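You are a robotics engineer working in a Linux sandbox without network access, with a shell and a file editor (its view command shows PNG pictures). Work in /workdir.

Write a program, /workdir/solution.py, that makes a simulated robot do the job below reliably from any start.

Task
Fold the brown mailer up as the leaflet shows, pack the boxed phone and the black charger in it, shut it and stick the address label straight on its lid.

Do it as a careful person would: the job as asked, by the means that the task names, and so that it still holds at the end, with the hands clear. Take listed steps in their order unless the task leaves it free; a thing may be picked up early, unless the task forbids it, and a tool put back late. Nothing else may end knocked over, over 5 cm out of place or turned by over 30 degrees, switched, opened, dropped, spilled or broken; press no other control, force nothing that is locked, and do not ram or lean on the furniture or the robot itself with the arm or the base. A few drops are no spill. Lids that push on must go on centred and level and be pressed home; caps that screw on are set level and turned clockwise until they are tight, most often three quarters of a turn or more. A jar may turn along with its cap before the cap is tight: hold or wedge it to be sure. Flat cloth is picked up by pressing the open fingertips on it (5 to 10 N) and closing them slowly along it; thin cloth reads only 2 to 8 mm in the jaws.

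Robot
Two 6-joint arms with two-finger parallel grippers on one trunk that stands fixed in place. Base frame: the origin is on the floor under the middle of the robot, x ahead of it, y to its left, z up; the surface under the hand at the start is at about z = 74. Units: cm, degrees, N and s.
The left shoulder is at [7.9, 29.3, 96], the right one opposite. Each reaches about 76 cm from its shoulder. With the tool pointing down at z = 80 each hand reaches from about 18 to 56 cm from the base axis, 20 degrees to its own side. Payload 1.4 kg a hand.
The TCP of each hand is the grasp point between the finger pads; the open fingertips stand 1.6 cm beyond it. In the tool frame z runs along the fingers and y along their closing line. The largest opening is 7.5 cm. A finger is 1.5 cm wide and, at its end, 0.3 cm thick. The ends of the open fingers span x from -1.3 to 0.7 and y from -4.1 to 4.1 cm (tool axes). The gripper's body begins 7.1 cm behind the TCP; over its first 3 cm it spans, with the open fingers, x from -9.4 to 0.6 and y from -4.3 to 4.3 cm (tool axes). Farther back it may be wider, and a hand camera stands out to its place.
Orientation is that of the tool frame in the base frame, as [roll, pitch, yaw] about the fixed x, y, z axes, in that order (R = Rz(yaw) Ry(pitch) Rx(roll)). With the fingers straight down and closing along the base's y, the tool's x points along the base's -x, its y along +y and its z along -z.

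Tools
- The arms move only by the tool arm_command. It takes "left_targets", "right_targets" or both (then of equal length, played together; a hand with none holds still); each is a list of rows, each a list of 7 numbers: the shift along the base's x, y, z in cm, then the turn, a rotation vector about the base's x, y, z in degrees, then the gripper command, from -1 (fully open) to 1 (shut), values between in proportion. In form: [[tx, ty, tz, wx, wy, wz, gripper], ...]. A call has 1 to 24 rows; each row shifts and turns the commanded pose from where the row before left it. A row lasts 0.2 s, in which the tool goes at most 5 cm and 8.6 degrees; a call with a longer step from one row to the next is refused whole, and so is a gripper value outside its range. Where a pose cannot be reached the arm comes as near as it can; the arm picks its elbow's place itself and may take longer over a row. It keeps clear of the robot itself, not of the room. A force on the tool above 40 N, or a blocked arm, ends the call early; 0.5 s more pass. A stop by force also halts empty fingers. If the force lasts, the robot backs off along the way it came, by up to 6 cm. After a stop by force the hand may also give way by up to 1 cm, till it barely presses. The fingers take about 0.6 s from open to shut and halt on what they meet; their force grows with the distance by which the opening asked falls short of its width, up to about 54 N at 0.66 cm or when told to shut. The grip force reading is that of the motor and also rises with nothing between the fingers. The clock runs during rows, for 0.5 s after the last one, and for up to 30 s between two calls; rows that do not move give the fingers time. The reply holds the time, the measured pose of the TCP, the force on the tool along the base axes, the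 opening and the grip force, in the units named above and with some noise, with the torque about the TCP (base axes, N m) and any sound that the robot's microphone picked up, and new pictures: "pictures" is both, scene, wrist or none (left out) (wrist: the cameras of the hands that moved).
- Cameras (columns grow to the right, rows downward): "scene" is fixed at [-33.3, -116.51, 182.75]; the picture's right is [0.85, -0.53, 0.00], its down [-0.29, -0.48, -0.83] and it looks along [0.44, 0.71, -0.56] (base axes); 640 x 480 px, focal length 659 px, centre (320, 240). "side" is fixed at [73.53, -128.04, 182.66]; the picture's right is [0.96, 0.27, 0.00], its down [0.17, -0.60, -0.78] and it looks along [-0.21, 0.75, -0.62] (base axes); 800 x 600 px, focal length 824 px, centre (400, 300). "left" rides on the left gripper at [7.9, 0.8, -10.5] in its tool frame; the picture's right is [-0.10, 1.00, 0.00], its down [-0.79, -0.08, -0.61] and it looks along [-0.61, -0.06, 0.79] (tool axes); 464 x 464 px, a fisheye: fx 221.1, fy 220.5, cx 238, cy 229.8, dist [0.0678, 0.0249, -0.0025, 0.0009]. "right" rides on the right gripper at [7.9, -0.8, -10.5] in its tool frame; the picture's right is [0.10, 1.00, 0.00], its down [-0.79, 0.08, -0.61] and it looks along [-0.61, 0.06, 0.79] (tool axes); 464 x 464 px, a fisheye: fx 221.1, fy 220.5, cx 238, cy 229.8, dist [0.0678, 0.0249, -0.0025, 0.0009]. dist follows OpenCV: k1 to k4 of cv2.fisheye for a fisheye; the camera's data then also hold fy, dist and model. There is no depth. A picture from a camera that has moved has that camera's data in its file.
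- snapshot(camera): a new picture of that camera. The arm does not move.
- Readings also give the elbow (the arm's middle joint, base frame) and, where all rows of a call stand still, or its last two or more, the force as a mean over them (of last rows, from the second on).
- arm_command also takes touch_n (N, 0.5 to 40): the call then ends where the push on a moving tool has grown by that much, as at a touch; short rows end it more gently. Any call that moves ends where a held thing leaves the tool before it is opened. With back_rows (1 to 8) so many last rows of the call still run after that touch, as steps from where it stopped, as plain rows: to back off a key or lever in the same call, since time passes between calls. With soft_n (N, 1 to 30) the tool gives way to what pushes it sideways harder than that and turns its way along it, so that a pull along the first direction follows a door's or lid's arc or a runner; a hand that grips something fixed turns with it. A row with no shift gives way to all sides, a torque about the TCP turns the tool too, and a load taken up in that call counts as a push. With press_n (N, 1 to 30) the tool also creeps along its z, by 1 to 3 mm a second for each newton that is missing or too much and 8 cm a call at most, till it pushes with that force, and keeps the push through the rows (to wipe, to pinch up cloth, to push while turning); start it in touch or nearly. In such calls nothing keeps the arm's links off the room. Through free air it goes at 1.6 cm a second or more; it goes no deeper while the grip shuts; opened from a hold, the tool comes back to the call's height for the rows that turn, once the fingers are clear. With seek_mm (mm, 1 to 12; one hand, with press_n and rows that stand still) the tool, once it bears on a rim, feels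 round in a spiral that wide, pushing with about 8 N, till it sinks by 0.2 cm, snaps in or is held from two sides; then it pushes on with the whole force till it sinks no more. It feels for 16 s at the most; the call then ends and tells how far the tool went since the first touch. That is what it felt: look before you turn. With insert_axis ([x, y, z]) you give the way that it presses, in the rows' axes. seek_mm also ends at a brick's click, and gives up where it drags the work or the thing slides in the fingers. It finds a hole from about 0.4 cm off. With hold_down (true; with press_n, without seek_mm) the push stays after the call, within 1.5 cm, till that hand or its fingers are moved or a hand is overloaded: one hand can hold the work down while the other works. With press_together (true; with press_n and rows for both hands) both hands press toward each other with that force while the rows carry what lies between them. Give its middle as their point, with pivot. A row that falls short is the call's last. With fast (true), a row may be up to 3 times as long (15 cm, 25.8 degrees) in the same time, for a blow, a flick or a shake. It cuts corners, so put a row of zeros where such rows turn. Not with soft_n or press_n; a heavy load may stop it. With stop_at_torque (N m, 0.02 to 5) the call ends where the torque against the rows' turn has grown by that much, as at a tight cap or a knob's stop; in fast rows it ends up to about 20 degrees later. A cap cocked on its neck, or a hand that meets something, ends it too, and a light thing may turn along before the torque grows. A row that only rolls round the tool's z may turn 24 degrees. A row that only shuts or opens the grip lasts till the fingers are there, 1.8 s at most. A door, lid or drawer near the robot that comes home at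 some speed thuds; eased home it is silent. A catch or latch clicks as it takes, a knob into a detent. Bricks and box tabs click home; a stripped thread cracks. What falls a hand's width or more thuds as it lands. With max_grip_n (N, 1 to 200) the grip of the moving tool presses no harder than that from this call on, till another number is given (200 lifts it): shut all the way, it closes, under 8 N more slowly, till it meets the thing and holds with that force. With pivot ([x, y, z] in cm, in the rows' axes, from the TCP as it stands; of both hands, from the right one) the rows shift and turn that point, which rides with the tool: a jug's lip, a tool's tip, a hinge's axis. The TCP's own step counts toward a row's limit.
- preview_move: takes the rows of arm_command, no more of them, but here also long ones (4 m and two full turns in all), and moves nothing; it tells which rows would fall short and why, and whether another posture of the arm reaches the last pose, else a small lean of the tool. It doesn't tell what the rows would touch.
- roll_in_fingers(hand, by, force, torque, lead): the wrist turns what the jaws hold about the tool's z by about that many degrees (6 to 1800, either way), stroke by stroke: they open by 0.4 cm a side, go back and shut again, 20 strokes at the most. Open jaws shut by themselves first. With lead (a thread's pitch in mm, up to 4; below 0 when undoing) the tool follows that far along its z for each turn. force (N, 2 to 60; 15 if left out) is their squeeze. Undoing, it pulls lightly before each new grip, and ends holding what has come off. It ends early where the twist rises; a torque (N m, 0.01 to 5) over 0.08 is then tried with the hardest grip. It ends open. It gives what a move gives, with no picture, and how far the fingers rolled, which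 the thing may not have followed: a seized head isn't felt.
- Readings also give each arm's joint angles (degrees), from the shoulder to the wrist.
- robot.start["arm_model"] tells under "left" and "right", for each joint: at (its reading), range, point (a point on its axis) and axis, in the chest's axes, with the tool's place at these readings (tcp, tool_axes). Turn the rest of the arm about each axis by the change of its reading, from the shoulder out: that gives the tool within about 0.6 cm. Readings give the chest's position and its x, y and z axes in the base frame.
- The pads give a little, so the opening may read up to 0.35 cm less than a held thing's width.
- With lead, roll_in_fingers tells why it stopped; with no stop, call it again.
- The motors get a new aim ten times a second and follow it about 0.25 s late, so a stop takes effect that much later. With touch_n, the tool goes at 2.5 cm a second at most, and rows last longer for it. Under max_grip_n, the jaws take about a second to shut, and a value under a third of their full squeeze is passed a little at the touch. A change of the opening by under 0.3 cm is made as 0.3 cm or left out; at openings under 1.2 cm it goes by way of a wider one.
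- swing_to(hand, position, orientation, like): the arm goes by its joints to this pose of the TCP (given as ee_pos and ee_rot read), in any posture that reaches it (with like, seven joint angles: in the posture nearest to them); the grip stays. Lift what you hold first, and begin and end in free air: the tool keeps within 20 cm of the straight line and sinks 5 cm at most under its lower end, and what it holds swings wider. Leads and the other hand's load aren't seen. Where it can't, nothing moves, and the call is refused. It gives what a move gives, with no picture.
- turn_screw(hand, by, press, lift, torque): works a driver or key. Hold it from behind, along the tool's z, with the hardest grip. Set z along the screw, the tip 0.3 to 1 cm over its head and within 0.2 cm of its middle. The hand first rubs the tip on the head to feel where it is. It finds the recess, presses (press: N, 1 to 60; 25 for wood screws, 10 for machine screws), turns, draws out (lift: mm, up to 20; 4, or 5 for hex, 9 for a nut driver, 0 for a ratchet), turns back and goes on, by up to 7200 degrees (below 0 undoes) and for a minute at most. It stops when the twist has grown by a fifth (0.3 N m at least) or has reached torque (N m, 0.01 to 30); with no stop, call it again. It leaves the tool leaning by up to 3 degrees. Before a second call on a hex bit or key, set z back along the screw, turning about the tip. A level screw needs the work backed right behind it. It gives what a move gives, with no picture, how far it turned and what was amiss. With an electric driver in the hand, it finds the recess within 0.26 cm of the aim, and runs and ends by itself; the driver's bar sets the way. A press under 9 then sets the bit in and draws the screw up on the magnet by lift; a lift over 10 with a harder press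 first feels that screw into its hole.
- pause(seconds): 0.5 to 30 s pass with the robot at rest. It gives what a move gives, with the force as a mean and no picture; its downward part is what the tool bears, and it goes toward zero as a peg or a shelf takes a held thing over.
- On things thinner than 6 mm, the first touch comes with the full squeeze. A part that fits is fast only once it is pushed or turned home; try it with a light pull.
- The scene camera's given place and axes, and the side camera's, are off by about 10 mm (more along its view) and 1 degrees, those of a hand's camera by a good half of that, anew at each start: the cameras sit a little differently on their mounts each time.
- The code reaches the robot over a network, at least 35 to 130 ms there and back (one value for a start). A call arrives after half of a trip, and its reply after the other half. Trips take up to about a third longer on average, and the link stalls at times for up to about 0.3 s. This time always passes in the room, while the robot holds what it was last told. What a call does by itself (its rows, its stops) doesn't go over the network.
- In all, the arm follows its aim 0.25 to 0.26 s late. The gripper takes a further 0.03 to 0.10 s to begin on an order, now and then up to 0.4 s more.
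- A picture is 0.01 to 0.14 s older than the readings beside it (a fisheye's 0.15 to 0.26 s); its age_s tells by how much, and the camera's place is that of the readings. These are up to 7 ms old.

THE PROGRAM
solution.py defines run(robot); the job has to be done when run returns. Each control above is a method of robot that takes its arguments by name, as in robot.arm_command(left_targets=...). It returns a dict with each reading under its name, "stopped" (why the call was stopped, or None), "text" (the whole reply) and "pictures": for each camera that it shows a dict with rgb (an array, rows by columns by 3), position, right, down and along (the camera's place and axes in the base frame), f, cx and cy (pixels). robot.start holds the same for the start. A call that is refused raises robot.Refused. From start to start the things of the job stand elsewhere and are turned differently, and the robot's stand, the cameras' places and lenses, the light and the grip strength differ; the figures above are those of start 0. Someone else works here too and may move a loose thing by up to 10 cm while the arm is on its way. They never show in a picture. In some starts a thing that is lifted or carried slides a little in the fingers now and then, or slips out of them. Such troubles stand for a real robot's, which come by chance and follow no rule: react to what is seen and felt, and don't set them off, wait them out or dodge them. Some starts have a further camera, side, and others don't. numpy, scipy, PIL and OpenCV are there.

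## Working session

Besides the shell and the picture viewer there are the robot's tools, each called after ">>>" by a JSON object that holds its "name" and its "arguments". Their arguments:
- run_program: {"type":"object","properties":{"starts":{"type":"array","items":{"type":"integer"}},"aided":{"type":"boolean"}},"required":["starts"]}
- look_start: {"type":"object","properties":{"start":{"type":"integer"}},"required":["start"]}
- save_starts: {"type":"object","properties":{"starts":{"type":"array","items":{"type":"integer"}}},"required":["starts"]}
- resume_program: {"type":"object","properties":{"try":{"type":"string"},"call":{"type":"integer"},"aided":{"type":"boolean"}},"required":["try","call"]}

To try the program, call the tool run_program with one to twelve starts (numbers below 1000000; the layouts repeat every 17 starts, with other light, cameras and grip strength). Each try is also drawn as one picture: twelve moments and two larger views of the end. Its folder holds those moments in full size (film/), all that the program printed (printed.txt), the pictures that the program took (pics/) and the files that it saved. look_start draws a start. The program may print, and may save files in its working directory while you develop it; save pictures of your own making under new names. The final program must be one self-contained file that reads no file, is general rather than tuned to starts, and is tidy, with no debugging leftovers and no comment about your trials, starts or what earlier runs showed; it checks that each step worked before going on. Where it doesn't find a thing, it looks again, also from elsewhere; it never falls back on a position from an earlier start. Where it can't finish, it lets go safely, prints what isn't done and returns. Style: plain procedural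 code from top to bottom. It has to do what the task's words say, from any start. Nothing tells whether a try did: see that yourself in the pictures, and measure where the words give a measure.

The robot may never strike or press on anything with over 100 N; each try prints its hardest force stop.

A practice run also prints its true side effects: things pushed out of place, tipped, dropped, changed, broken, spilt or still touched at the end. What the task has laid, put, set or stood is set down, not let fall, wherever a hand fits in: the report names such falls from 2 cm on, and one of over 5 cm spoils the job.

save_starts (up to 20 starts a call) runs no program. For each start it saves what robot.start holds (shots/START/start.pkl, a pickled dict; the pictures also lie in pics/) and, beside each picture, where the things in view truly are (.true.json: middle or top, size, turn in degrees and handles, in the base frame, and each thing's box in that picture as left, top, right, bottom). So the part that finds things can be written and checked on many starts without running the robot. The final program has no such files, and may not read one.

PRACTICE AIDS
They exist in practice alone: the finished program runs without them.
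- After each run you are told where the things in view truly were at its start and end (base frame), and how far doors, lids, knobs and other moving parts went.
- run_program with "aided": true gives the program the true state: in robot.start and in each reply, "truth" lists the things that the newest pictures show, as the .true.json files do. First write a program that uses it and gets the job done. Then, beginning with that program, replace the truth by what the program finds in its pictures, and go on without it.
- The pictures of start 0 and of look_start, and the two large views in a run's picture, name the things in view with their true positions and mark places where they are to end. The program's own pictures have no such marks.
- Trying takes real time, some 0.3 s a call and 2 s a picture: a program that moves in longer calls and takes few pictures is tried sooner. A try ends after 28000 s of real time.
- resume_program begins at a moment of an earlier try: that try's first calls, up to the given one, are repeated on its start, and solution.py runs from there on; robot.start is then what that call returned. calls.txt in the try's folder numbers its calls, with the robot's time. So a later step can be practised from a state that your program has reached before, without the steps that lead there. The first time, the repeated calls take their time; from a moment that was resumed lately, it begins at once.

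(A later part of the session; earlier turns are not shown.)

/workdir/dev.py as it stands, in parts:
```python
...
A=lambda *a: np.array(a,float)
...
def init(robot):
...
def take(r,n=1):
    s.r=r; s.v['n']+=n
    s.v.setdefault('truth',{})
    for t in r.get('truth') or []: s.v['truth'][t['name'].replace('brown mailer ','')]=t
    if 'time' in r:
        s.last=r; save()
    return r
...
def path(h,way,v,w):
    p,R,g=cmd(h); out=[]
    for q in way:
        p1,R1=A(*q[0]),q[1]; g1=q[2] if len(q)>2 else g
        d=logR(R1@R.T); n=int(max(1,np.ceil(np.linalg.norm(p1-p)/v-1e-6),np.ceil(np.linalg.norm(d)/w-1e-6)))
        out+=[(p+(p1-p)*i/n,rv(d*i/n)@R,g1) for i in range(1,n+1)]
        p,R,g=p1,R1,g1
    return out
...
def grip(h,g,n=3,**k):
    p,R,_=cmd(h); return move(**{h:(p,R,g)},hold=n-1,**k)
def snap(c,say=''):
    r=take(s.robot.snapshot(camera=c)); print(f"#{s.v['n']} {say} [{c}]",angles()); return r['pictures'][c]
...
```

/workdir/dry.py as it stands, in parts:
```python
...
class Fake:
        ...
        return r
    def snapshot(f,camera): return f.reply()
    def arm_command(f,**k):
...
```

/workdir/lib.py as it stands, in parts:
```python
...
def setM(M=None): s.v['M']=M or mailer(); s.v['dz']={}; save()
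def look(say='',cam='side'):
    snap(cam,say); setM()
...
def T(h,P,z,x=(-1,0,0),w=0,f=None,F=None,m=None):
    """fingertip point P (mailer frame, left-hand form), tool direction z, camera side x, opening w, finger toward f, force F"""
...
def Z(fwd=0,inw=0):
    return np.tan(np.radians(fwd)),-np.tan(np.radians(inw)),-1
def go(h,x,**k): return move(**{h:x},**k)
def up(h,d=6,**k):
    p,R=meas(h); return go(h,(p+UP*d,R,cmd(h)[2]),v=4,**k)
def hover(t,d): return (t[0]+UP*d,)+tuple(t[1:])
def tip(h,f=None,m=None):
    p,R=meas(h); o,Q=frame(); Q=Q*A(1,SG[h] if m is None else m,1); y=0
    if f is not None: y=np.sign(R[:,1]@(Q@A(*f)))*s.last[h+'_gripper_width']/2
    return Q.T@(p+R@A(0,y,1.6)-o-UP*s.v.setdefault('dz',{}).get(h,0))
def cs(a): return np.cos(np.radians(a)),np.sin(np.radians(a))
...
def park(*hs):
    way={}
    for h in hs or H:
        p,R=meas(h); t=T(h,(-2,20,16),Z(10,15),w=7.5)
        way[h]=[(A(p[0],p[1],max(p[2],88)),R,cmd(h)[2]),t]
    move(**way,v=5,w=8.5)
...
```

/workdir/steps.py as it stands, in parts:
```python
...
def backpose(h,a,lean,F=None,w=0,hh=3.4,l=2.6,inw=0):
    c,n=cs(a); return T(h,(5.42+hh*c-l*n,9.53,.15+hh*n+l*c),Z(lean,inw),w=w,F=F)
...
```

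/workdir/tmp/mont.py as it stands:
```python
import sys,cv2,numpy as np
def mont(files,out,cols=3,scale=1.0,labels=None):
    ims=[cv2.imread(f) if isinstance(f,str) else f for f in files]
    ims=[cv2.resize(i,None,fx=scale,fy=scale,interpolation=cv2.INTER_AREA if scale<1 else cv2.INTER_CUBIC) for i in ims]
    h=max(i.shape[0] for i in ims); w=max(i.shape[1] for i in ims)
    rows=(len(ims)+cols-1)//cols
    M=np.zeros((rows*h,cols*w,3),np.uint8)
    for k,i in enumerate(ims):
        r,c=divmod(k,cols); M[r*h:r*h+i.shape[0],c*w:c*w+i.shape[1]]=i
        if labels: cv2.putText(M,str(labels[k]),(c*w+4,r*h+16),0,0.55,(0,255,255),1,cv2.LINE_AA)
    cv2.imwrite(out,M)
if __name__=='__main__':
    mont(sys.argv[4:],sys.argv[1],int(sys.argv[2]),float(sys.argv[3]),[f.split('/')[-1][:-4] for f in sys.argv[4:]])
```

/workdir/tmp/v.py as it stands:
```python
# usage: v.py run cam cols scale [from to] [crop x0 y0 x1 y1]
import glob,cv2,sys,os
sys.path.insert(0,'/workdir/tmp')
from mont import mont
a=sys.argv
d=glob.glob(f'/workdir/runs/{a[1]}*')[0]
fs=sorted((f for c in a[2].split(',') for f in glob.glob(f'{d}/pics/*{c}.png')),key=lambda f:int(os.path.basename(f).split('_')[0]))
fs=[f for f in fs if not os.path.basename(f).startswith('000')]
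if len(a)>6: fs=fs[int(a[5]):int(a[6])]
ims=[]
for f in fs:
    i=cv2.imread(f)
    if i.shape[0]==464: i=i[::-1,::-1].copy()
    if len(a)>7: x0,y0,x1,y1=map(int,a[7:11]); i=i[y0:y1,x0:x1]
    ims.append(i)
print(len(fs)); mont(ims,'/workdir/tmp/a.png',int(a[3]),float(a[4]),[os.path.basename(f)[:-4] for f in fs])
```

View /workdir/tmp/a.png

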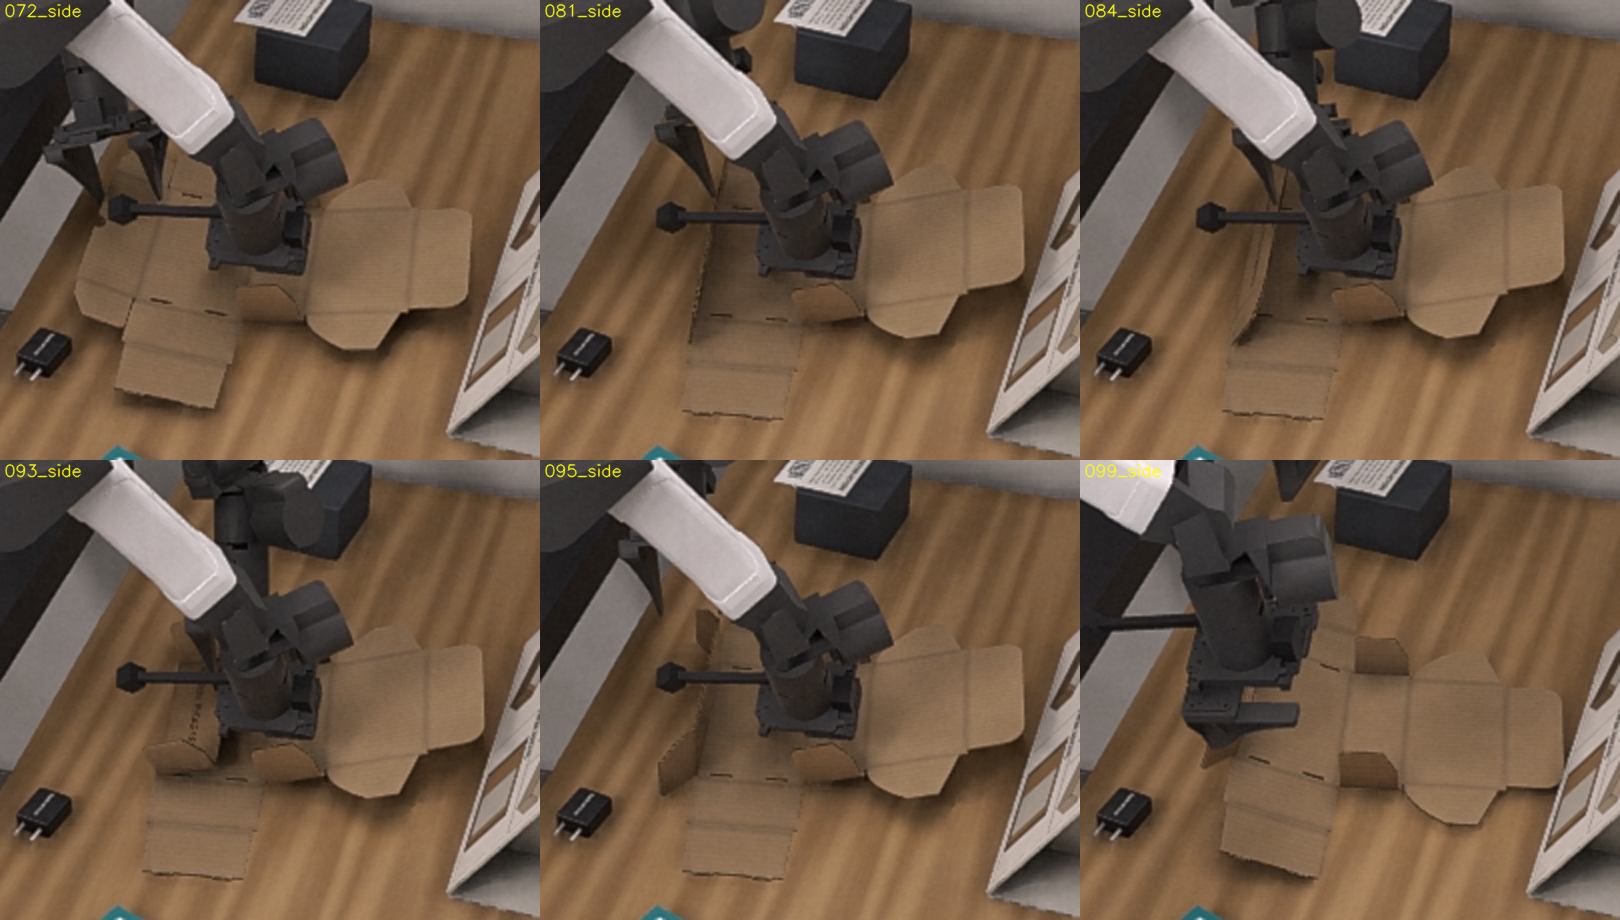

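```bash
cd /workdir; cat >> steps.py <<'E'
def front_ear(h,z0=3.4):
    g=OT[h]; t=lambda F=None:T(g,(-.5,3,.3),Z(15,12),F=F)
    go(g,[hover(t(),12),hover(t(),2.5)],v=4,w=8,hold=1); go(g,[t(),t((0,0,-4)),t((0,0,-14))],v=.8,hold=1); look('held')
    def B(a,w,r=3.3,c=.6,F=0):
        co,n=cs(a); u=-5.42+r*n-c*co; v=9.53+r*co+c*n
        return T(h,(u,v,z0),Z(0,0),x=I,w=w,f=BK,F=A(co,-n,0)*F)
    go(h,[hover(B(-70,0),9),B(-70,0)],v=4,w=8,hold=1); snap('side','ready')
    go(h,[B(a,0,c=1,F=1.5) for a in (-40,-20,0,20,40,60)],v=1,hold=1); snap('side','60'); print(tip(h,BK))
    go(h,[B(65,w,c=1,F=1.5) for w in (2,4,6,7)]+[B(a,w,c=.8,F=1.5) for a,w in ((80,7),(100,7),(120,6))],v=1,hold=1); snap('side','120'); print(tip(h,BK))
    go(h,[B(a,w,c=.3,F=1) for a,w in ((135,4.5),(150,3),(165,2))],v=.7,hold=1); snap('side','165'); print(tip(h,BK))
    go(h,T(h,(-5.25,6.2,z0),Z(0,0),x=I,w=0),v=.5,hold=4,say='pinch'); snap('side','pinched')
    go(h,[B(a,w,c=.3) for a,w in ((165,2),(140,4),(120,6))],v=1); go(h,hover(B(110,6.5),7),v=2); snap('side','free')
    up(g,9); park()
E
cat > solution.py <<'E'
import sys; sys.path.insert(0,'/workdir')
from steps import *
def run(robot):
    init(robot); setM()
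    front_ear('left'); look(); front_ear('right'); look('end')
E
python dry.py 040 79
```

```text
dry okfront_ear 110 {'left reach': (15, 3.7, array([ 33.,  13., 139.,  28.,  90., 118.]))}
front_ear 111 {'left reach': (12, 1.0, array([ 22.,  19., 130.,  29.,  89., 118.]))}
front_ear 112 {'left reach': (11, 3.0, array([ 31.,  19., 129.,  31.,  89., 118.]))}
front_ear 113 {'left reach': (4, 3.9, array([ 34.,  22., 126.,  33.,  89., 118.])), 'hands': (4, 0.6, array([3, 7]))}
front_ear 114 {'left reach': (5, 4.0, array([ 34.,  22., 126.,  32.,  90., 118.])), 'hands': (5, 0.3, array([3, 7]))}
front_ear 115 {'left reach': (3, 3.4, array([ 31.,  20., 129.,  31.,  90., 118.])), 'hands': (0, 0.5, array([3, 7]))}
front_ear 115 {'left reach': (3, 3.0, array([ 30.,   9., 124.,  48.,  90., 118.]))}
front_ear 116 {'left reach': (1, 0.2, array([ 28.,   5., 122.,  51.,  91., 118.]))}
front_ear 114 {'right reach': (5, 0.3, array([ 38.,  32., 109.,  39.,  90., 118.])), 'hands': (5, 0.6, array([7, 3]))}
front_ear 115 {'right reach': (0, 0.2, array([ 38.,  32., 110.,  38.,  90., 118.]))}
```

```bash
cd /workdir; cat >> steps.py <<'E'
def front_ear(h,z0=3.4):
    g=OT[h]; t=lambda F=None:T(g,(-.5,3,.3),Z(15,12),F=F)
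    go(g,[hover(t(),12),hover(t(),2.5)],v=4,w=8,hold=1); go(g,[t(),t((0,0,-4)),t((0,0,-14))],v=.8,hold=1); look('held')
    def B(a,w,r=3.3,F=0):
        co,n=cs(a); u=-5.42+r*n-.9*max(co,0)-.2*min(co,0); v=9.53+r*co+1.8*max(n,0)**2
        return T(h,(u,v,z0),Z(-5*max(co,0),22),x=(0,1,0),w=w,f=BK,F=A(co,-n,0)*F)
    go(h,[hover(B(-70,0),9),B(-70,0)],v=4,w=8,hold=1); snap('side','ready')
    go(h,[B(a,0,F=2) for a in (-40,-20,0,20,40,60)],v=1,hold=1); snap('side','60'); print(tip(h,BK))
    go(h,[B(65,w,F=2) for w in (2,4,6,7)]+[B(a,w,F=2) for a,w in ((80,7),(100,7),(120,6))],v=1,hold=1); snap('side','120'); print(tip(h,BK))
    go(h,[B(a,w,F=1) for a,w in ((135,4.5),(150,3),(165,2))],v=.7,hold=1); snap('side','165'); print(tip(h,BK))
    go(h,T(h,(-5.25,6.2,z0),Z(0,22),x=O,w=0),v=.5,hold=4,say='pinch'); snap('side','pinched')
    go(h,[B(a,w) for a,w in ((165,2),(140,4),(120,6))],v=1); go(h,hover(B(110,6.5),7),v=2); snap('side','free')
    up(g,9); park()
E
python dry.py 040 79
```

```text
dry ok
```

>>> {"name": "resume_program", "arguments": {"try": "040_start0", "call": 79, "aided": true}}

```text
start 0: the program ran to its end; ended at 157 s after 38 calls; force stops 0; side effects: none; picture: runs/041_start0/film.png
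truly, at the start (base frame, cm): brown mailer middle [36.8, 4.6, 74.1], turned -67.0 degrees; boxed phone middle [41.8, -31.6, 74.8], turned -22.0 degrees; brown mailer inside top [37.1, 4.8, 74.3], turned -67.0 degrees; black charger middle [25.6, -16.5, 75.0], turned -101.0 degrees; address label middle [35.1, 44.9, 81.5], turned -98.0 degrees; brown mailer left outer wall middle [31.7, 16.7, 74.1], turned to -0.0 degrees (shut 90.0, open 0.0); brown mailer right front ear middle [33.5, -9.6, 74.1], turned to -0.0 degrees (shut 90.0, open 0.0); brown mailer left back ear middle [40.0, 18.9, 74.1], turned to 0.0 degrees (shut 90.0, open 0.0); brown mailer left wall top middle [30.3, 20.0, 74.1], turned to 0.0 degrees (shut 90.0, open 0.0); brown mailer left inner wall middle [29.0, 23.3, 74.1], turned to 0.0 degrees (shut 90.0, open 0.0); brown mailer left front ear middle [24.3, 12.3, 74.1], turned to -0.0 degrees (shut 90.0, open 0.0); brown mailer back wall middle [44.8, 8.0, 74.1], turned to -0.0 degrees (shut 90.0, open 0.0); brown mailer right outer wall middle [41.8, -7.4, 74.1], turned to -0.0 degrees (shut 90.0, open 0.0); brown mailer right wall top middle [43.2, -10.8, 74.1], turned to 0.0 degrees (shut 90.0, open 0.0); brown mailer left lid wing middle [48.3, 21.5, 74.1], turned to 0.0 degrees (shut 90.0, open 0.0); brown mailer right inner wall middle [44.6, -14.0, 74.1], turned to 0.0 degrees (shut 90.0, open 0.0)
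truly, at the end (base frame, cm): brown mailer middle [38.4, 3.4, 75.4], turned -83.0 degrees; boxed phone middle [41.8, -31.6, 74.8], turned -22.0 degrees; brown mailer inside top [38.8, 3.5, 75.5], turned -83.0 degrees; black charger middle [25.6, -16.5, 75.0], turned -101.0 degrees; address label middle [35.1, 44.9, 81.5], turned -98.0 degrees; brown mailer right front ear middle [35.2, -9.0, 79.7], turned to -5.8 degrees (shut 90.0, open 0.0); brown mailer left front ear middle [32.2, 14.6, 79.7], turned to -4.3 degrees (shut 90.0, open 0.0); brown mailer left inner wall middle [35.9, 23.5, 75.5], turned to 0.1 degrees (shut 90.0, open 0.0); brown mailer right inner wall middle [41.0, -16.6, 75.5], turned to -0.0 degrees (shut 90.0, open 0.0); brown mailer left wall top middle [36.3, 20.0, 75.4], turned to 0.9 degrees (shut 90.0, open 0.0); brown mailer right wall top middle [40.5, -13.1, 75.4], turned to 1.1 degrees (shut 90.0, open 0.0); brown mailer left outer wall middle [36.8, 16.4, 75.4], turned to 0.2 degrees (shut 90.0, open 0.0); brown mailer right outer wall middle [40.1, -9.6, 75.4], turned to 0.0 degrees (shut 90.0, open 0.0); brown mailer left back ear middle [45.4, 13.8, 76.8], turned to 90.9 degrees (shut 90.0, open 0.0); brown mailer right back ear middle [47.8, -5.2, 76.8], turned to 83.9 degrees (shut 90.0, open 0.0); brown mailer front wall middle [33.9, 2.8, 79.8], turned to 89.9 degrees (shut 90.0, open 0.0)
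truly, parts that move: brown mailer left outer wall turns from 90 (shut) to 0 (open) degrees: -0 at the start, -0.4 to 1.7 on the way, 0.2 at the end; brown mailer right front ear turns from 90 (shut) to 0 (open) degrees: -0 at the start, -76 to 8.2 on the way, -5.8 at the end; brown mailer left back ear turns from 90 (shut) to 0 (open) degrees: 0 at the start, 0 to 91.2 on the way, 90.9 at the end; brown mailer left wall top turns from 90 (shut) to 0 (open) degrees: 0 at the start, 0 to 1.3 on the way, 0.9 at the end; brown mailer left inner wall turns from 90 (shut) to 0 (open) degrees: 0 at the start, 0 to 0.1 on the way, 0.1 at the end; brown mailer left front ear turns from 90 (shut) to 0 (open) degrees: -0 at the start, -76 to 9.6 on the way, -4.3 at the end; brown mailer back wall turns from 90 (shut) to 0 (open) degrees: -0 at the start, -0 to 19.3 on the way, 17 at the end; brown mailer right outer wall turns from 90 (shut) to 0 (open) degrees: -0 at the start, -0.1 to 2.2 on the way, 0 at the end
resumed 103.4 103.4
#82 held [side] M=(37.7, 3.4, 74.1, -81.0, 0) bw=18 fw=90 lbe=91 lfe=-37 liw=0 low=0 rbe=84 rfe=-37 riw=0 row=0 rwt=0
#84 ready [side] M=(37.7, 3.4, 74.1, -81.0, 0) bw=18 fw=90 lbe=91 lfe=-37 liw=0 low=0 lwt=0 rbe=84 rfe=-37 row=0 rwt=0
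#86 60 [side] M=(37.7, 3.4, 74.2, -81.0, 0) bw=18 fw=104 lbe=91 lfe=10 liw=0 low=0 lwt=0 rbe=84 rfe=-37 row=0 rwt=0
[-4.28 12.49  3.55]
#88 120 [side] M=(38.5, 3.3, 74.1, -85.0, 0) bw=18 fw=104 lbe=91 lfe=-1 liw=0 low=0 lwt=1 rbe=84 rfe=-37 row=1 rwt=0
[-3.77  9.4   3.22]
#90 165 [side] M=(38.5, 3.3, 74.1, -85.0, 0) bw=18 fw=93 lbe=91 lfe=-4 liw=0 low=0 lwt=1 rbe=84 rfe=-37 row=1 rwt=0
[-5.08  6.5   3.4 ]
#91 pinch l lag [-0.02 -0.13  0.18] [-0.  0. -0.] F [-1.  1.  0.] w 0.0 
#92 pinched [side] M=(38.5, 3.3, 74.1, -85.0, 0) bw=18 fw=90 lbe=91 lfe=-4 liw=0 low=0 lwt=1 rbe=84 rfe=-37 row=1 rwt=0
#95 free [side] M=(38.6, 3.3, 74.1, -85.0, 0) bw=18 fw=90 lbe=91 lfe=-4 low=0 lwt=1 rbe=84 rfe=-37 riw=0 row=0 rwt=0
#98  [side] M=(38.2, 3.1, 75.5, -86.0, 15) fw=88 lbe=91 lfe=-4 liw=0 low=0 lwt=1 rbe=84 rfe=-37 riw=0 row=0 rwt=0
#101 held [side] M=(38.0, 3.1, 74.1, -86.0, 0) bw=17 fw=88 lbe=91 lfe=-4 liw=0 low=0 lwt=1 rbe=84 rfe=-37 riw=0 row=0
#103 ready [side] M=(38.0, 3.1, 74.1, -86.0, 0) bw=17 fw=88 lbe=91 lfe=-4 low=0 lwt=1 rbe=84 rfe=-37 riw=0 row=0 rwt=0
#105 60 [side] M=(38.0, 3.1, 74.2, -86.0, 0) bw=17 fw=105 lbe=91 lfe=-4 low=0 lwt=1 rbe=84 rfe=8 riw=0 row=0 rwt=0
[-3.98 12.45  3.68]
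#107 120 [side] M=(38.5, 3.2, 74.1, -83.0, 0) bw=17 fw=105 lbe=91 lfe=-4 low=1 lwt=1 rbe=84 rfe=2 riw=0 row=0 rwt=1
[-3.76  9.5   3.39]
#109 165 [side] M=(38.5, 3.2, 74.1, -83.0, 0) bw=17 fw=95 lbe=91 lfe=-4 low=1 lwt=1 rbe=84 rfe=-6 riw=0 row=0 rwt=1
[-5.19  6.82  3.5 ]
#110 pinch r lag [-0.11 -0.25  0.32] [-0.  0. -0.] F [-2. -1.  1.] w 0.0 
#111 pinched [side] M=(38.5, 3.2, 74.1, -83.0, 0) bw=17 fw=90 lbe=91 lfe=-4 low=1 lwt=1 rbe=84 rfe=-6 riw=0 row=0 rwt=1
#114 free [side] M=(38.6, 3.2, 74.1, -82.0, 0) bw=17 fw=90 lbe=91 lfe=-4 low=0 lwt=1 rbe=84 rfe=-6 riw=0 row=0 rwt=1
#117 end [side] M=(38.4, 3.4, 75.4, -83.0, 13) fw=90 lbe=91 lfe=-4 liw=0 low=0 lwt=1 rbe=84 rfe=-6 riw=0 row=0 rwt=1
```

```bash
cd /workdir
cat >> steps.py <<'E'
def front_ear(h,z0=3.4,b=8):
    g=OT[h]; t=lambda F=None:T(g,(-.5,4,.3),Z(15,12),F=F)
    go(g,[hover(t(),12),hover(t(),2.5)],v=4,w=8,hold=1); go(g,[t(),t((0,0,-4)),t((0,0,-12))],v=.8,hold=1); look('held')
    Q=Ry(-b); o=A(-5.42,9.53,.15)
    def P(a,w,at=None,r=3.9):
        co,n=cs(a); ct,nt=cs(a if at is None else at)
        return T(h,o+Q@A(r*n,r*co,z0),Q@A(0,0,-1),x=Q@A(-nt,-ct,0),w=w)
    go(h,[hover(P(-20,6,40),9),P(-20,6,40)],v=4,w=8,hold=1); snap('side','ready')
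    go(h,[P(a,w,40) for a,w in ((-10,5),(0,4),(10,3),(20,2),(30,1),(40,.5))],v=1,hold=1,max_grip_n=25); go(h,P(40,0),hold=3,say='grip'); snap('side','grip')
    go(h,[P(a,0) for a in range(50,101,10)],w=8,hold=1,say='100'); snap('side','100')
    go(h,[P(a,0) for a in range(110,151,10)],w=8,hold=1,say='150'); snap('side','150')
    go(h,[P(a,0) for a in range(140,89,-10)],w=8); go(h,P(90,3),hold=1,max_grip_n=200); go(h,hover(P(90,3),6)); snap('side','rest')
    def B(a,w,r=3.3,F=0):
        co,n=cs(a); u=-5.42+r*n-.9*max(co,0)-.2*min(co,0); v=9.53+r*co+1.8*max(n,0)**2
        return T(h,(u,v,z0),Z(0,22),x=(0,1,0),w=w,f=BK,F=A(co,-n,0)*F)
    go(h,[hover(B(65,7),7),B(65,7)],v=3,w=8); snap('side','ready')
    go(h,[B(a,w,F=1) for a,w in ((80,7),(100,7),(120,6),(135,4.5),(150,3),(165,2))],v=.8,hold=1); snap('side','165'); print(tip(h,BK))
    go(h,T(h,(-5.25,6.2,z0),Z(0,22),x=O,w=0),v=.5,hold=4,say='pinch'); snap('side','pinched')
    go(h,[B(a,w) for a,w in ((165,2),(140,4),(120,6),(90,7))],v=1); go(h,hover(B(80,7),7),v=2); snap('side','free')
    up(g,9); park()
E
python dry.py 040 79
```

```text
dry ok
```

>>> {"name": "resume_program", "arguments": {"try": "040_start0", "call": 79, "aided": true}}

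```text
start 0: the program crashed; ended at 121 s after 11 calls; force stops 0; side effects: parcel is still touched; picture: runs/042_start0/film.png
truly, at the start (base frame, cm): brown mailer middle [36.8, 4.6, 74.1], turned -67.0 degrees; boxed phone middle [41.8, -31.6, 74.8], turned -22.0 degrees; brown mailer inside top [37.1, 4.8, 74.3], turned -67.0 degrees; black charger middle [25.6, -16.5, 75.0], turned -101.0 degrees; address label middle [35.1, 44.9, 81.5], turned -98.0 degrees; brown mailer left outer wall middle [31.7, 16.7, 74.1], turned to -0.0 degrees (shut 90.0, open 0.0); brown mailer right front ear middle [33.5, -9.6, 74.1], turned to -0.0 degrees (shut 90.0, open 0.0); brown mailer left back ear middle [40.0, 18.9, 74.1], turned to 0.0 degrees (shut 90.0, open 0.0); brown mailer left wall top middle [30.3, 20.0, 74.1], turned to 0.0 degrees (shut 90.0, open 0.0); brown mailer left inner wall middle [29.0, 23.3, 74.1], turned to 0.0 degrees (shut 90.0, open 0.0); brown mailer left front ear middle [24.3, 12.3, 74.1], turned to -0.0 degrees (shut 90.0, open 0.0); brown mailer back wall middle [44.8, 8.0, 74.1], turned to -0.0 degrees (shut 90.0, open 0.0); brown mailer right outer wall middle [41.8, -7.4, 74.1], turned to -0.0 degrees (shut 90.0, open 0.0); brown mailer right wall top middle [43.2, -10.8, 74.1], turned to 0.0 degrees (shut 90.0, open 0.0); brown mailer left lid wing middle [48.3, 21.5, 74.1], turned to 0.0 degrees (shut 90.0, open 0.0); brown mailer right inner wall middle [44.6, -14.0, 74.1], turned to 0.0 degrees (shut 90.0, open 0.0)
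truly, at the end (base frame, cm): brown mailer middle [37.7, 3.5, 74.1], turned -81.0 degrees; boxed phone middle [41.8, -31.6, 74.8], turned -22.0 degrees; brown mailer inside top [38.1, 3.5, 74.3], turned -81.0 degrees; black charger middle [25.6, -16.5, 75.0], turned -101.0 degrees; address label middle [35.1, 44.9, 81.5], turned -98.0 degrees; brown mailer left front ear middle [29.1, 13.6, 77.2], turned to -37.3 degrees (shut 90.0, open 0.0); brown mailer front wall middle [32.4, 2.6, 77.4], turned to 89.5 degrees (shut 90.0, open 0.0); brown mailer left outer wall middle [35.6, 16.4, 74.2], turned to 0.0 degrees (shut 90.0, open 0.0); brown mailer right outer wall middle [39.8, -9.5, 74.2], turned to 0.2 degrees (shut 90.0, open 0.0); brown mailer right front ear middle [32.8, -8.9, 77.2], turned to -37.3 degrees (shut 90.0, open 0.0); brown mailer right back ear middle [46.9, -4.9, 77.4], turned to 83.9 degrees (shut 90.0, open 0.0); brown mailer back wall middle [46.1, 4.8, 75.1], turned to 17.5 degrees (shut 90.0, open 0.0); brown mailer left back ear middle [43.8, 14.0, 77.4], turned to 91.0 degrees (shut 90.0, open 0.0); brown mailer left wall top middle [35.0, 19.9, 74.2], turned to 0.2 degrees (shut 90.0, open 0.0); brown mailer right wall top middle [40.4, -13.0, 74.2], turned to -0.1 degrees (shut 90.0, open 0.0); brown mailer left inner wall middle [34.5, 23.4, 74.2], turned to 0.1 degrees (shut 90.0, open 0.0)
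truly, parts that move: brown mailer left outer wall turns from 90 (shut) to 0 (open) degrees: -0 at the start, -0 to -0 on the way, 0 at the end; brown mailer right front ear turns from 90 (shut) to 0 (open) degrees: -0 at the start, -37.3 to -0 on the way, -37.3 at the end; brown mailer left back ear turns from 90 (shut) to 0 (open) degrees: 0 at the start, 0 to 91 on the way, 91 at the end; brown mailer left wall top turns from 90 (shut) to 0 (open) degrees: 0 at the start, 0 to 0.2 on the way, 0.2 at the end; brown mailer left inner wall turns from 90 (shut) to 0 (open) degrees: 0 at the start, 0 to 0.1 on the way, 0.1 at the end; brown mailer left front ear turns from 90 (shut) to 0 (open) degrees: -0 at the start, -37.3 to -0 on the way, -37.3 at the end; brown mailer back wall turns from 90 (shut) to 0 (open) degrees: -0 at the start, -0 to 17.7 on the way, 17.5 at the end; brown mailer right outer wall turns from 90 (shut) to 0 (open) degrees: -0 at the start, -0 to 0.2 on the way, 0.2 at the end
resumed 103.4 103.4
#82 held [side] M=(37.7, 3.5, 74.1, -81.0, 0) bw=18 fw=90 lbe=91 lfe=-37 liw=0 low=0 lwt=0 rbe=84 rfe=-37 riw=0 row=0 rwt=0
#84 ready [side] M=(37.7, 3.5, 74.1, -81.0, 0) bw=18 fw=90 lbe=91 lfe=-37 liw=0 low=0 lwt=0 rbe=84 rfe=-37 riw=0 row=0 rwt=0
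#86 grip l lag [ 0.11 -0.21  0.02] [ 0. -0.  0.] F [-1.  0. -0.] w 0.0 
#87 grip [side] M=(37.7, 3.5, 74.1, -81.0, 0) bw=18 fw=90 lbe=91 lfe=-37 liw=0 low=0 lwt=0 rbe=84 rfe=-37 riw=0 row=0 rwt=0
#88 100 l lag [ 0.13 -0.09  0.1 ] [-0. -0.  1.] F [-1.  1.  1.] w 0.0 
#89 100 [side] M=(37.7, 3.5, 74.1, -81.0, 0) bw=18 fw=90 lbe=91 lfe=-37 liw=0 low=0 lwt=0 rbe=84 rfe=-37 riw=0 row=0 rwt=0
ODD left hand out of reach,  row 6 (row 6: the arm would meet the other arm; short by 0.2 cm and 3.0 degrees)
Traceback (most recent call last):
  File "solution.py", line 5, in run
    front_ear('left'); look(); front_ear('right'); look('end')
    ~~~~~~~~~^^^^^^^^
  File "/workdir/steps.py", line 140, in front_ear
    go(h,[P(a,0) for a in range(110,151,10)],w=8,hold=1,say='150'); snap('side','150')
    ~~^^^^^^^^^^^^^^^^^^^^^^^^^^^^^^^^^^^^^^^^^^^^^^^^^^^^^^^^^^^^
  File "/workdir/lib.py", line 23, in go
    def go(h,x,**k): return move(**{h:x},**k)
                            ~~~~^^^^^^^^^^^^^
  File "/workdir/dev.py", line 66, in move
    if any('out of reach' in x for x in odd): raise RuntimeError('short')
                                              ^^^^^^^^^^^^^^^^^^^^^^^^^^^
RuntimeError: short
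```

```bash
cd /workdir; python - <<'E'
s=open('/workdir/steps.py').read()
i=s.rindex("def front_ear(")
a,b=s[:i],s[i:]
b=b.replace("T(g,(-.5,4,.3),Z(15,12),F=F)","T(g,(-.5,13,.3),Z(12,8),F=F)")
b=b.replace("return T(h,o+Q@A(r*n,r*co,z0),Q@A(0,0,-1),x=Q@A(-nt,-ct,0),w=w)","return T(h,o+Q@A(r*n,r*co,z0),Q@A(0,0,-1),x=Q@A(-nt,-ct,0),w=w,f=A(-ct,nt,0))")
b=b.replace("go(h,[hover(P(-20,6,40),9),P(-20,6,40)],v=4,w=8,hold=1)","go(h,[hover(P(-62,7.5,35,3.6),9),P(-62,7.5,35,3.6)],v=4,w=8,hold=1)")
b=b.replace("[P(a,w,40) for a,w in ((-10,5),(0,4),(10,3),(20,2),(30,1),(40,.5))]","[P(a,w,35,3.6) for a,w in ((-45,7),(-30,6),(-15,5),(0,4),(8,3),(15,2),(25,1),(35,.5))]").replace("P(40,0),hold=3","P(35,0),hold=3")
open('/workdir/steps.py','w').write(a+b)
E
python dry.py 040 79
```

```text
dry ok
```

>>> {"name": "resume_program", "arguments": {"try": "040_start0", "call": 79, "aided": true}}

```text
start 0: the program ran to its end; ended at 185 s after 56 calls; force stops 0; side effects: none; picture: runs/043_start0/film.png
truly, at the start (base frame, cm): brown mailer middle [36.8, 4.6, 74.1], turned -67.0 degrees; boxed phone middle [41.8, -31.6, 74.8], turned -22.0 degrees; brown mailer inside top [37.1, 4.8, 74.3], turned -67.0 degrees; black charger middle [25.6, -16.5, 75.0], turned -101.0 degrees; address label middle [35.1, 44.9, 81.5], turned -98.0 degrees; brown mailer left outer wall middle [31.7, 16.7, 74.1], turned to -0.0 degrees (shut 90.0, open 0.0); brown mailer right front ear middle [33.5, -9.6, 74.1], turned to -0.0 degrees (shut 90.0, open 0.0); brown mailer left back ear middle [40.0, 18.9, 74.1], turned to 0.0 degrees (shut 90.0, open 0.0); brown mailer left wall top middle [30.3, 20.0, 74.1], turned to 0.0 degrees (shut 90.0, open 0.0); brown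 mailer left inner wall middle [29.0, 23.3, 74.1], turned to 0.0 degrees (shut 90.0, open 0.0); brown mailer left front ear middle [24.3, 12.3, 74.1], turned to -0.0 degrees (shut 90.0, open 0.0); brown mailer back wall middle [44.8, 8.0, 74.1], turned to -0.0 degrees (shut 90.0, open 0.0); brown mailer right outer wall middle [41.8, -7.4, 74.1], turned to -0.0 degrees (shut 90.0, open 0.0); brown mailer right wall top middle [43.2, -10.8, 74.1], turned to 0.0 degrees (shut 90.0, open 0.0); brown mailer left lid wing middle [48.3, 21.5, 74.1], turned to 0.0 degrees (shut 90.0, open 0.0); brown mailer right inner wall middle [44.6, -14.0, 74.1], turned to 0.0 degrees (shut 90.0, open 0.0)
truly, at the end (base frame, cm): brown mailer middle [37.6, 3.5, 75.8], turned -82.0 degrees; boxed phone middle [41.8, -31.6, 74.8], turned -22.0 degrees; brown mailer inside top [38.0, 3.5, 75.9], turned -82.0 degrees; black charger middle [25.6, -16.5, 75.0], turned -101.0 degrees; address label middle [35.1, 44.9, 81.5], turned -98.0 degrees; brown mailer left front ear middle [34.0, 12.4, 80.2], turned to 93.5 degrees (shut 90.0, open 0.0); brown mailer left inner wall middle [34.6, 23.5, 75.9], turned to 0.1 degrees (shut 90.0, open 0.0); brown mailer right front ear middle [36.7, -6.1, 80.2], turned to 94.4 degrees (shut 90.0, open 0.0); brown mailer right inner wall middle [40.6, -16.5, 75.9], turned to 0.0 degrees (shut 90.0, open 0.0); brown mailer left wall top middle [35.1, 20.0, 75.8], turned to 0.3 degrees (shut 90.0, open 0.0); brown mailer right wall top middle [40.0, -13.0, 75.8], turned to 0.3 degrees (shut 90.0, open 0.0); brown mailer left outer wall middle [35.7, 16.4, 75.8], turned to -0.0 degrees (shut 90.0, open 0.0); brown mailer right outer wall middle [39.5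, -9.5, 75.8], turned to -0.0 degrees (shut 90.0, open 0.0); brown mailer left back ear middle [44.4, 14.0, 76.6], turned to 90.9 degrees (shut 90.0, open 0.0); brown mailer right back ear middle [47.2, -5.0, 76.6], turned to 83.9 degrees (shut 90.0, open 0.0); brown mailer front wall middle [33.0, 2.8, 80.7], turned to 81.7 degrees (shut 90.0, open 0.0)
truly, parts that move: brown mailer left outer wall turns from 90 (shut) to 0 (open) degrees: -0 at the start, -0.3 to 0.3 on the way, -0 at the end; brown mailer right front ear turns from 90 (shut) to 0 (open) degrees: -0 at the start, -37.3 to 172 on the way, 94.4 at the end; brown mailer left back ear turns from 90 (shut) to 0 (open) degrees: 0 at the start, 0 to 91 on the way, 90.9 at the end; brown mailer left wall top turns from 90 (shut) to 0 (open) degrees: 0 at the start, 0 to 0.3 on the way, 0.3 at the end; brown mailer left inner wall turns from 90 (shut) to 0 (open) degrees: 0 at the start, 0 to 0.1 on the way, 0.1 at the end; brown mailer left front ear turns from 90 (shut) to 0 (open) degrees: -0 at the start, -37.3 to 172.1 on the way, 93.5 at the end; brown mailer back wall turns from 90 (shut) to 0 (open) degrees: -0 at the start, -0 to 17.7 on the way, 17.4 at the end; brown mailer right outer wall turns from 90 (shut) to 0 (open) degrees: -0 at the start, -0 to 0.4 on the way, -0 at the end
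=149 liw=0 low=0 lwt=0 rbe=84 rfe=-37 riw=0 row=0 rwt=0
#95 rest [side] M=(37.8, 3.5, 74.2, -81.0, 0) bw=17 fw=81 lbe=91 lfe=78 liw=0 low=0 lwt=0 rbe=84 rfe=-37 riw=0 row=0 rwt=0
#97 ready [side] M=(37.8, 3.5, 74.2, -81.0, 0) bw=17 fw=81 lbe=91 lfe=78 liw=0 low=0 lwt=0 rbe=84 rfe=-37 riw=0 row=0 rwt=0
#99 165 [side] M=(37.8, 3.5, 74.1, -81.0, 0) bw=17 fw=80 lbe=91 lfe=161 liw=0 low=0 lwt=0 rbe=84 rfe=-37 riw=0 row=0 rwt=0
[-4.65  6.96  3.42]
#100 pinch l lag [-0.23  0.56  0.17] [1. 0. 1.] F [-1.  4.  1.] w 0.7 
#101 pinched [side] M=(37.6, 3.5, 74.2, -81.0, 0) bw=17 fw=88 lbe=91 lfe=172 liw=0 low=0 lwt=0 rbe=84 rfe=-37 riw=0 row=0 rwt=0
#104 free [side] M=(37.6, 3.5, 74.1, -81.0, 0) bw=17 fw=82 lbe=91 lfe=94 liw=0 low=0 lwt=0 rbe=84 rfe=-37 riw=0 row=0 rwt=0
#107  [side] M=(37.9, 3.5, 75.8, -81.0, 18) fw=82 lbe=91 lfe=94 liw=0 low=0 lwt=0 rbe=84 rfe=-37 riw=0 row=0 rwt=0
#110 held [side] M=(37.5, 3.4, 74.1, -81.0, 0) bw=18 fw=82 lbe=91 lfe=94 liw=0 llw=0 low=0 lwt=0 rfe=-37 riw=0 row=0 rwt=0
#112 ready [side] M=(37.5, 3.4, 74.1, -81.0, 0) bw=18 fw=81 lbe=91 lfe=94 liw=0 low=0 lwt=0 rbe=84 rfe=-35 riw=0 row=0 rwt=0
#114 grip r lag [0.07 0.22 0.19] [ 1. -0. -0.] F [ 1.  2. -0.] w 0.21 
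#115 grip [side] M=(37.6, 3.5, 74.2, -81.0, 0) bw=18 fw=80 lbe=91 lfe=94 liw=0 low=0 lwt=0 rbe=84 rfe=34 riw=0 row=0 rwt=0
#116 100 r lag [-0.06  0.14  0.5 ] [ 0. -0. -1.] F [-3. -1.  1.] w 0.26 
#117 100 [side] M=(37.6, 3.5, 74.1, -81.0, 0) fw=79 lbe=91 lfe=94 liw=0 low=0 lwt=0 rbe=84 rfe=97 riw=0 row=0 rwt=0
#118 150 r lag [0.32 0.35 0.62] [ 0. -1. -1.] F [3. 4. 2.] w 0.23 
#119 150 [side] M=(37.6, 3.5, 74.1, -80.0, 0) bw=18 fw=81 lbe=91 lfe=94 liw=0 low=0 lwt=0 rbe=84 rfe=148 row=0 rwt=0
#123 rest [side] M=(37.6, 3.5, 74.2, -80.0, 0) fw=82 lbe=91 lfe=94 liw=0 low=0 lwt=0 rbe=84 rfe=77 riw=0 row=0 rwt=0
#125 ready [side] M=(37.6, 3.5, 74.2, -80.0, 0) fw=82 lbe=91 lfe=94 liw=0 low=0 lwt=0 rbe=84 rfe=77 riw=0 row=0 rwt=0
#127 165 [side] M=(37.6, 3.4, 74.2, -80.0, 0) fw=76 lbe=91 lfe=94 liw=0 low=0 lwt=0 rbe=84 rfe=160 riw=0 row=0 rwt=0
[-4.81  7.07  3.51]
#128 pinch r lag [-0.03 -0.67  0.19] [-1. -0. -0.] F [-2. -3.  0.] w 0.65 
#129 pinched [side] M=(37.3, 3.4, 74.2, -82.0, 0) fw=89 lbe=91 lfe=94 liw=0 low=0 lwt=0 rbe=84 rfe=172 riw=0 row=0 rwt=0
#132 free [side] M=(37.3, 3.4, 74.1, -82.0, 0) bw=17 fw=82 lbe=91 lfe=94 liw=0 low=0 lwt=0 rfe=94 riw=0 row=0 rwt=0
#135 end [side] M=(37.6, 3.5, 75.8, -82.0, 18) fw=82 lbe=91 lfe=94 liw=0 low=0 lwt=0 rbe=84 rfe=94 riw=0 row=0 rwt=0
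```

```bash
cd /workdir
cat >> steps.py <<'E'
def press(g,P,z,N=12,m=None):
    t=lambda F=None:T(g,P,z,F=F,m=m)
    go(g,[hover(t(),12),hover(t(),3)],v=4,w=8,hold=1); go(g,[t(),t((0,0,-4)),t((0,0,-N))],v=.8,hold=1)
def back_up(h,a0=18,a1=85,l0=-4,l1=38):
    g=OT[h]; press(g,(-.5,13,.3),Z(12,8),14); look('held')
    bp=lambda a,lean,F=None,w=0:backpose(h,a,lean,F,w,hh=3.2,l=3.3)
    go(h,hover(bp(a0,l0+8,w=4),6),v=5,w=8); go(h,bp(a0,l0,w=4),hold=1)
    grip(h,1,n=5,max_grip_n=20,say='grip')
    way=[bp(a,l0+a-a0,(0,0,-2)) for a in np.linspace(a0,a0+l1-l0,7)]
    go(h,way,hold=1,say='turned'); snap('side'); print(tip(h))
    way=[]
    for a in np.linspace(a0+l1-l0,a1,5):
        c,n=cs(a+46); way.append(bp(a,l1,(-5*n,0,5*c-3)))
    go(h,way,hold=1,v=1,say='pivot'); snap('side'); print(tip(h))
    go(h,bp(a1,l1,(0,0,-6)),hold=3,max_grip_n=200,v=1); up(g,9); snap('side','alone'); print(tip(h))
    s.v['bp']=(a1,l1)
E
cat > solution.py <<'E'
import sys; sys.path.insert(0,'/workdir')
from steps import *
def run(robot):
    init(robot); setM()
    back_up('right'); park('left'); take(robot.pause(seconds=10)); snap('side','later')
E
python dry.py 043 135 2>&1 | head
```

```text
Traceback (most recent call last):
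  File "/workdir/dry.py", line 50, in <module>
    with contextlib.redirect_stdout(io.StringIO()): runpy.run_path('/workdir/solution.py')['run'](Fake())
                                                    ~~~~~~~~~~~~~~~~~~~~~~~~~~~~~~~~~~~~~~~~~~~~~^^^^^^^^
  File "/workdir/solution.py", line 5, in run
    back_up('right'); park('left'); take(robot.pause(seconds=10)); snap('side','later')
                                         ^^^^^^^^^^^
AttributeError: 'Fake' object has no attribute 'pause'
```

```bash
cd /workdir; sed -i 's/    def snapshot(f,camera): return f.reply()/    def snapshot(f,camera): return f.reply()\n    def pause(f,seconds): return f.reply()/' dry.py; python dry.py 043 135 2>&1 | head
```

```text
dry ok
```

>>> {"name": "resume_program", "arguments": {"try": "043_start0", "call": 135, "aided": true}}

```text
start 0: the program ran to its end; ended at 217 s after 16 calls; force stops 0; side effects: parcel right back ear is still touched; picture: runs/044_start0/film.png
truly, at the start (base frame, cm): brown mailer middle [36.8, 4.6, 74.1], turned -67.0 degrees; boxed phone middle [41.8, -31.6, 74.8], turned -22.0 degrees; brown mailer inside top [37.1, 4.8, 74.3], turned -67.0 degrees; black charger middle [25.6, -16.5, 75.0], turned -101.0 degrees; address label middle [35.1, 44.9, 81.5], turned -98.0 degrees; brown mailer left outer wall middle [31.7, 16.7, 74.1], turned to -0.0 degrees (shut 90.0, open 0.0); brown mailer right front ear middle [33.5, -9.6, 74.1], turned to -0.0 degrees (shut 90.0, open 0.0); brown mailer left back ear middle [40.0, 18.9, 74.1], turned to 0.0 degrees (shut 90.0, open 0.0); brown mailer left wall top middle [30.3, 20.0, 74.1], turned to 0.0 degrees (shut 90.0, open 0.0); brown mailer left inner wall middle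 [29.0, 23.3, 74.1], turned to 0.0 degrees (shut 90.0, open 0.0); brown mailer left front ear middle [24.3, 12.3, 74.1], turned to -0.0 degrees (shut 90.0, open 0.0); brown mailer back wall middle [44.8, 8.0, 74.1], turned to -0.0 degrees (shut 90.0, open 0.0); brown mailer right outer wall middle [41.8, -7.4, 74.1], turned to -0.0 degrees (shut 90.0, open 0.0); brown mailer right wall top middle [43.2, -10.8, 74.1], turned to 0.0 degrees (shut 90.0, open 0.0); brown mailer left lid wing middle [48.3, 21.5, 74.1], turned to 0.0 degrees (shut 90.0, open 0.0); brown mailer right inner wall middle [44.6, -14.0, 74.1], turned to 0.0 degrees (shut 90.0, open 0.0)
truly, at the end (base frame, cm): brown mailer middle [37.3, 3.5, 74.2], turned -82.0 degrees; boxed phone middle [41.8, -31.6, 74.8], turned -22.0 degrees; brown mailer inside top [37.7, 3.5, 74.4], turned -82.0 degrees; black charger middle [25.6, -16.5, 75.0], turned -101.0 degrees; address label middle [35.1, 44.9, 81.5], turned -98.0 degrees; brown mailer right back ear middle [43.5, -5.3, 78.0], turned to 89.0 degrees (shut 90.0, open 0.0); brown mailer right front ear middle [35.2, -6.3, 77.6], turned to 94.3 degrees (shut 90.0, open 0.0); brown mailer right outer wall middle [39.2, -9.5, 74.2], turned to 0.6 degrees (shut 90.0, open 0.0); brown mailer right lid wing middle [50.1, -6.0, 84.3], turned to 0.0 degrees (shut 90.0, open 0.0); brown mailer right wall top middle [39.7, -13.1, 74.2], turned to 0.3 degrees (shut 90.0, open 0.0); brown mailer back wall middle [44.3, 4.4, 77.1], turned to 59.9 degrees (shut 90.0, open 0.0); brown mailer right inner wall middle [40.2, -16.6, 74.2], turned to 0.0 degrees (shut 90.0, open 0.0); brown mailer front wall middle [31.5, 2.6, 77.4], turned to 81.7 degrees (shut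 90.0, open 0.0); brown mailer lid middle [48.5, 5.0, 84.4], turned to -0.1 degrees (shut 90.0, open 0.0); brown mailer left inner wall middle [34.4, 23.5, 74.4], turned to 0.1 degrees (shut 90.0, open 0.0); brown mailer left lid wing middle [46.9, 16.0, 84.5], turned to 0.0 degrees (shut 90.0, open 0.0)
truly, parts that move: brown mailer left outer wall turns from 90 (shut) to 0 (open) degrees: -0 at the start, -0.3 to 0.3 on the way, -0 at the end; brown mailer right front ear turns from 90 (shut) to 0 (open) degrees: -0 at the start, -37.3 to 172 on the way, 94.3 at the end; brown mailer left back ear turns from 90 (shut) to 0 (open) degrees: 0 at the start, 0 to 91 on the way, 90.9 at the end; brown mailer left wall top turns from 90 (shut) to 0 (open) degrees: 0 at the start, 0 to 0.5 on the way, 0.5 at the end; brown mailer left inner wall turns from 90 (shut) to 0 (open) degrees: 0 at the start, 0 to 0.1 on the way, 0.1 at the end; brown mailer left front ear turns from 90 (shut) to 0 (open) degrees: -0 at the start, -37.3 to 172.1 on the way, 93.5 at the end; brown mailer back wall turns from 90 (shut) to 0 (open) degrees: -0 at the start, -0 to 60 on the way, 59.9 at the end; brown mailer right outer wall turns from 90 (shut) to 0 (open) degrees: -0 at the start, -0 to 0.6 on the way, 0.6 at the end
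resumed 185.1 185.1
#138 held [side] M=(37.3, 3.4, 74.1, -82.0, 0) bw=18 fw=82 lbe=91 lfe=94 liw=0 llw=0 low=0 lwt=0 rfe=94 riw=0 row=0 rwt=0
#141 grip r lag [0.09 0.09 0.51] [ 0. -0.  1.] F [-1. -0.  1.] w 0.26 
#142 turned r lag [1.03 0.78 1.51] [ 1. -2.  1.] F [0. 0. 6.] w 0.23 
#143  [side] M=(37.3, 3.4, 74.1, -82.0, 0) bw=56 lbe=91 lfe=94 liw=0 low=0 lwt=0 rbe=88 rfe=94 riw=0 rlw=0 row=0 rwt=0
[4.52 9.22 5.2 ]
#144 pivot r lag [5.55 2.86 5.25] [  6. -13.  -1.] F [-0. -1. 16.] w 0.23 
#145  [side] M=(37.3, 3.4, 74.1, -82.0, 0) bw=60 lbe=91 lfe=94 liw=0 low=0 lwt=0 rbe=89 rfe=94 riw=0 rlw=0 row=0 rwt=0
[3.88 8.9  4.92]
#148 alone [side] M=(37.3, 3.4, 74.2, -82.0, 0) bw=60 lbe=91 lfe=94 liw=0 low=0 lwt=0 rbe=89 rfe=94 riw=0 rlw=0 row=0 rwt=0
[4.05 9.1  5.01]
#151 later [side] M=(37.3, 3.5, 74.2, -82.0, 0) bw=60 fw=82 l=0 liw=0 llw=0 lwt=0 rbe=89 rfe=94 riw=0 rlw=0 row=1 rwt=0
```

```bash
cd /workdir; python tmp/v.py 044 side 2 2.2 -3 -1 230 130 560 400
```

```text
2
```

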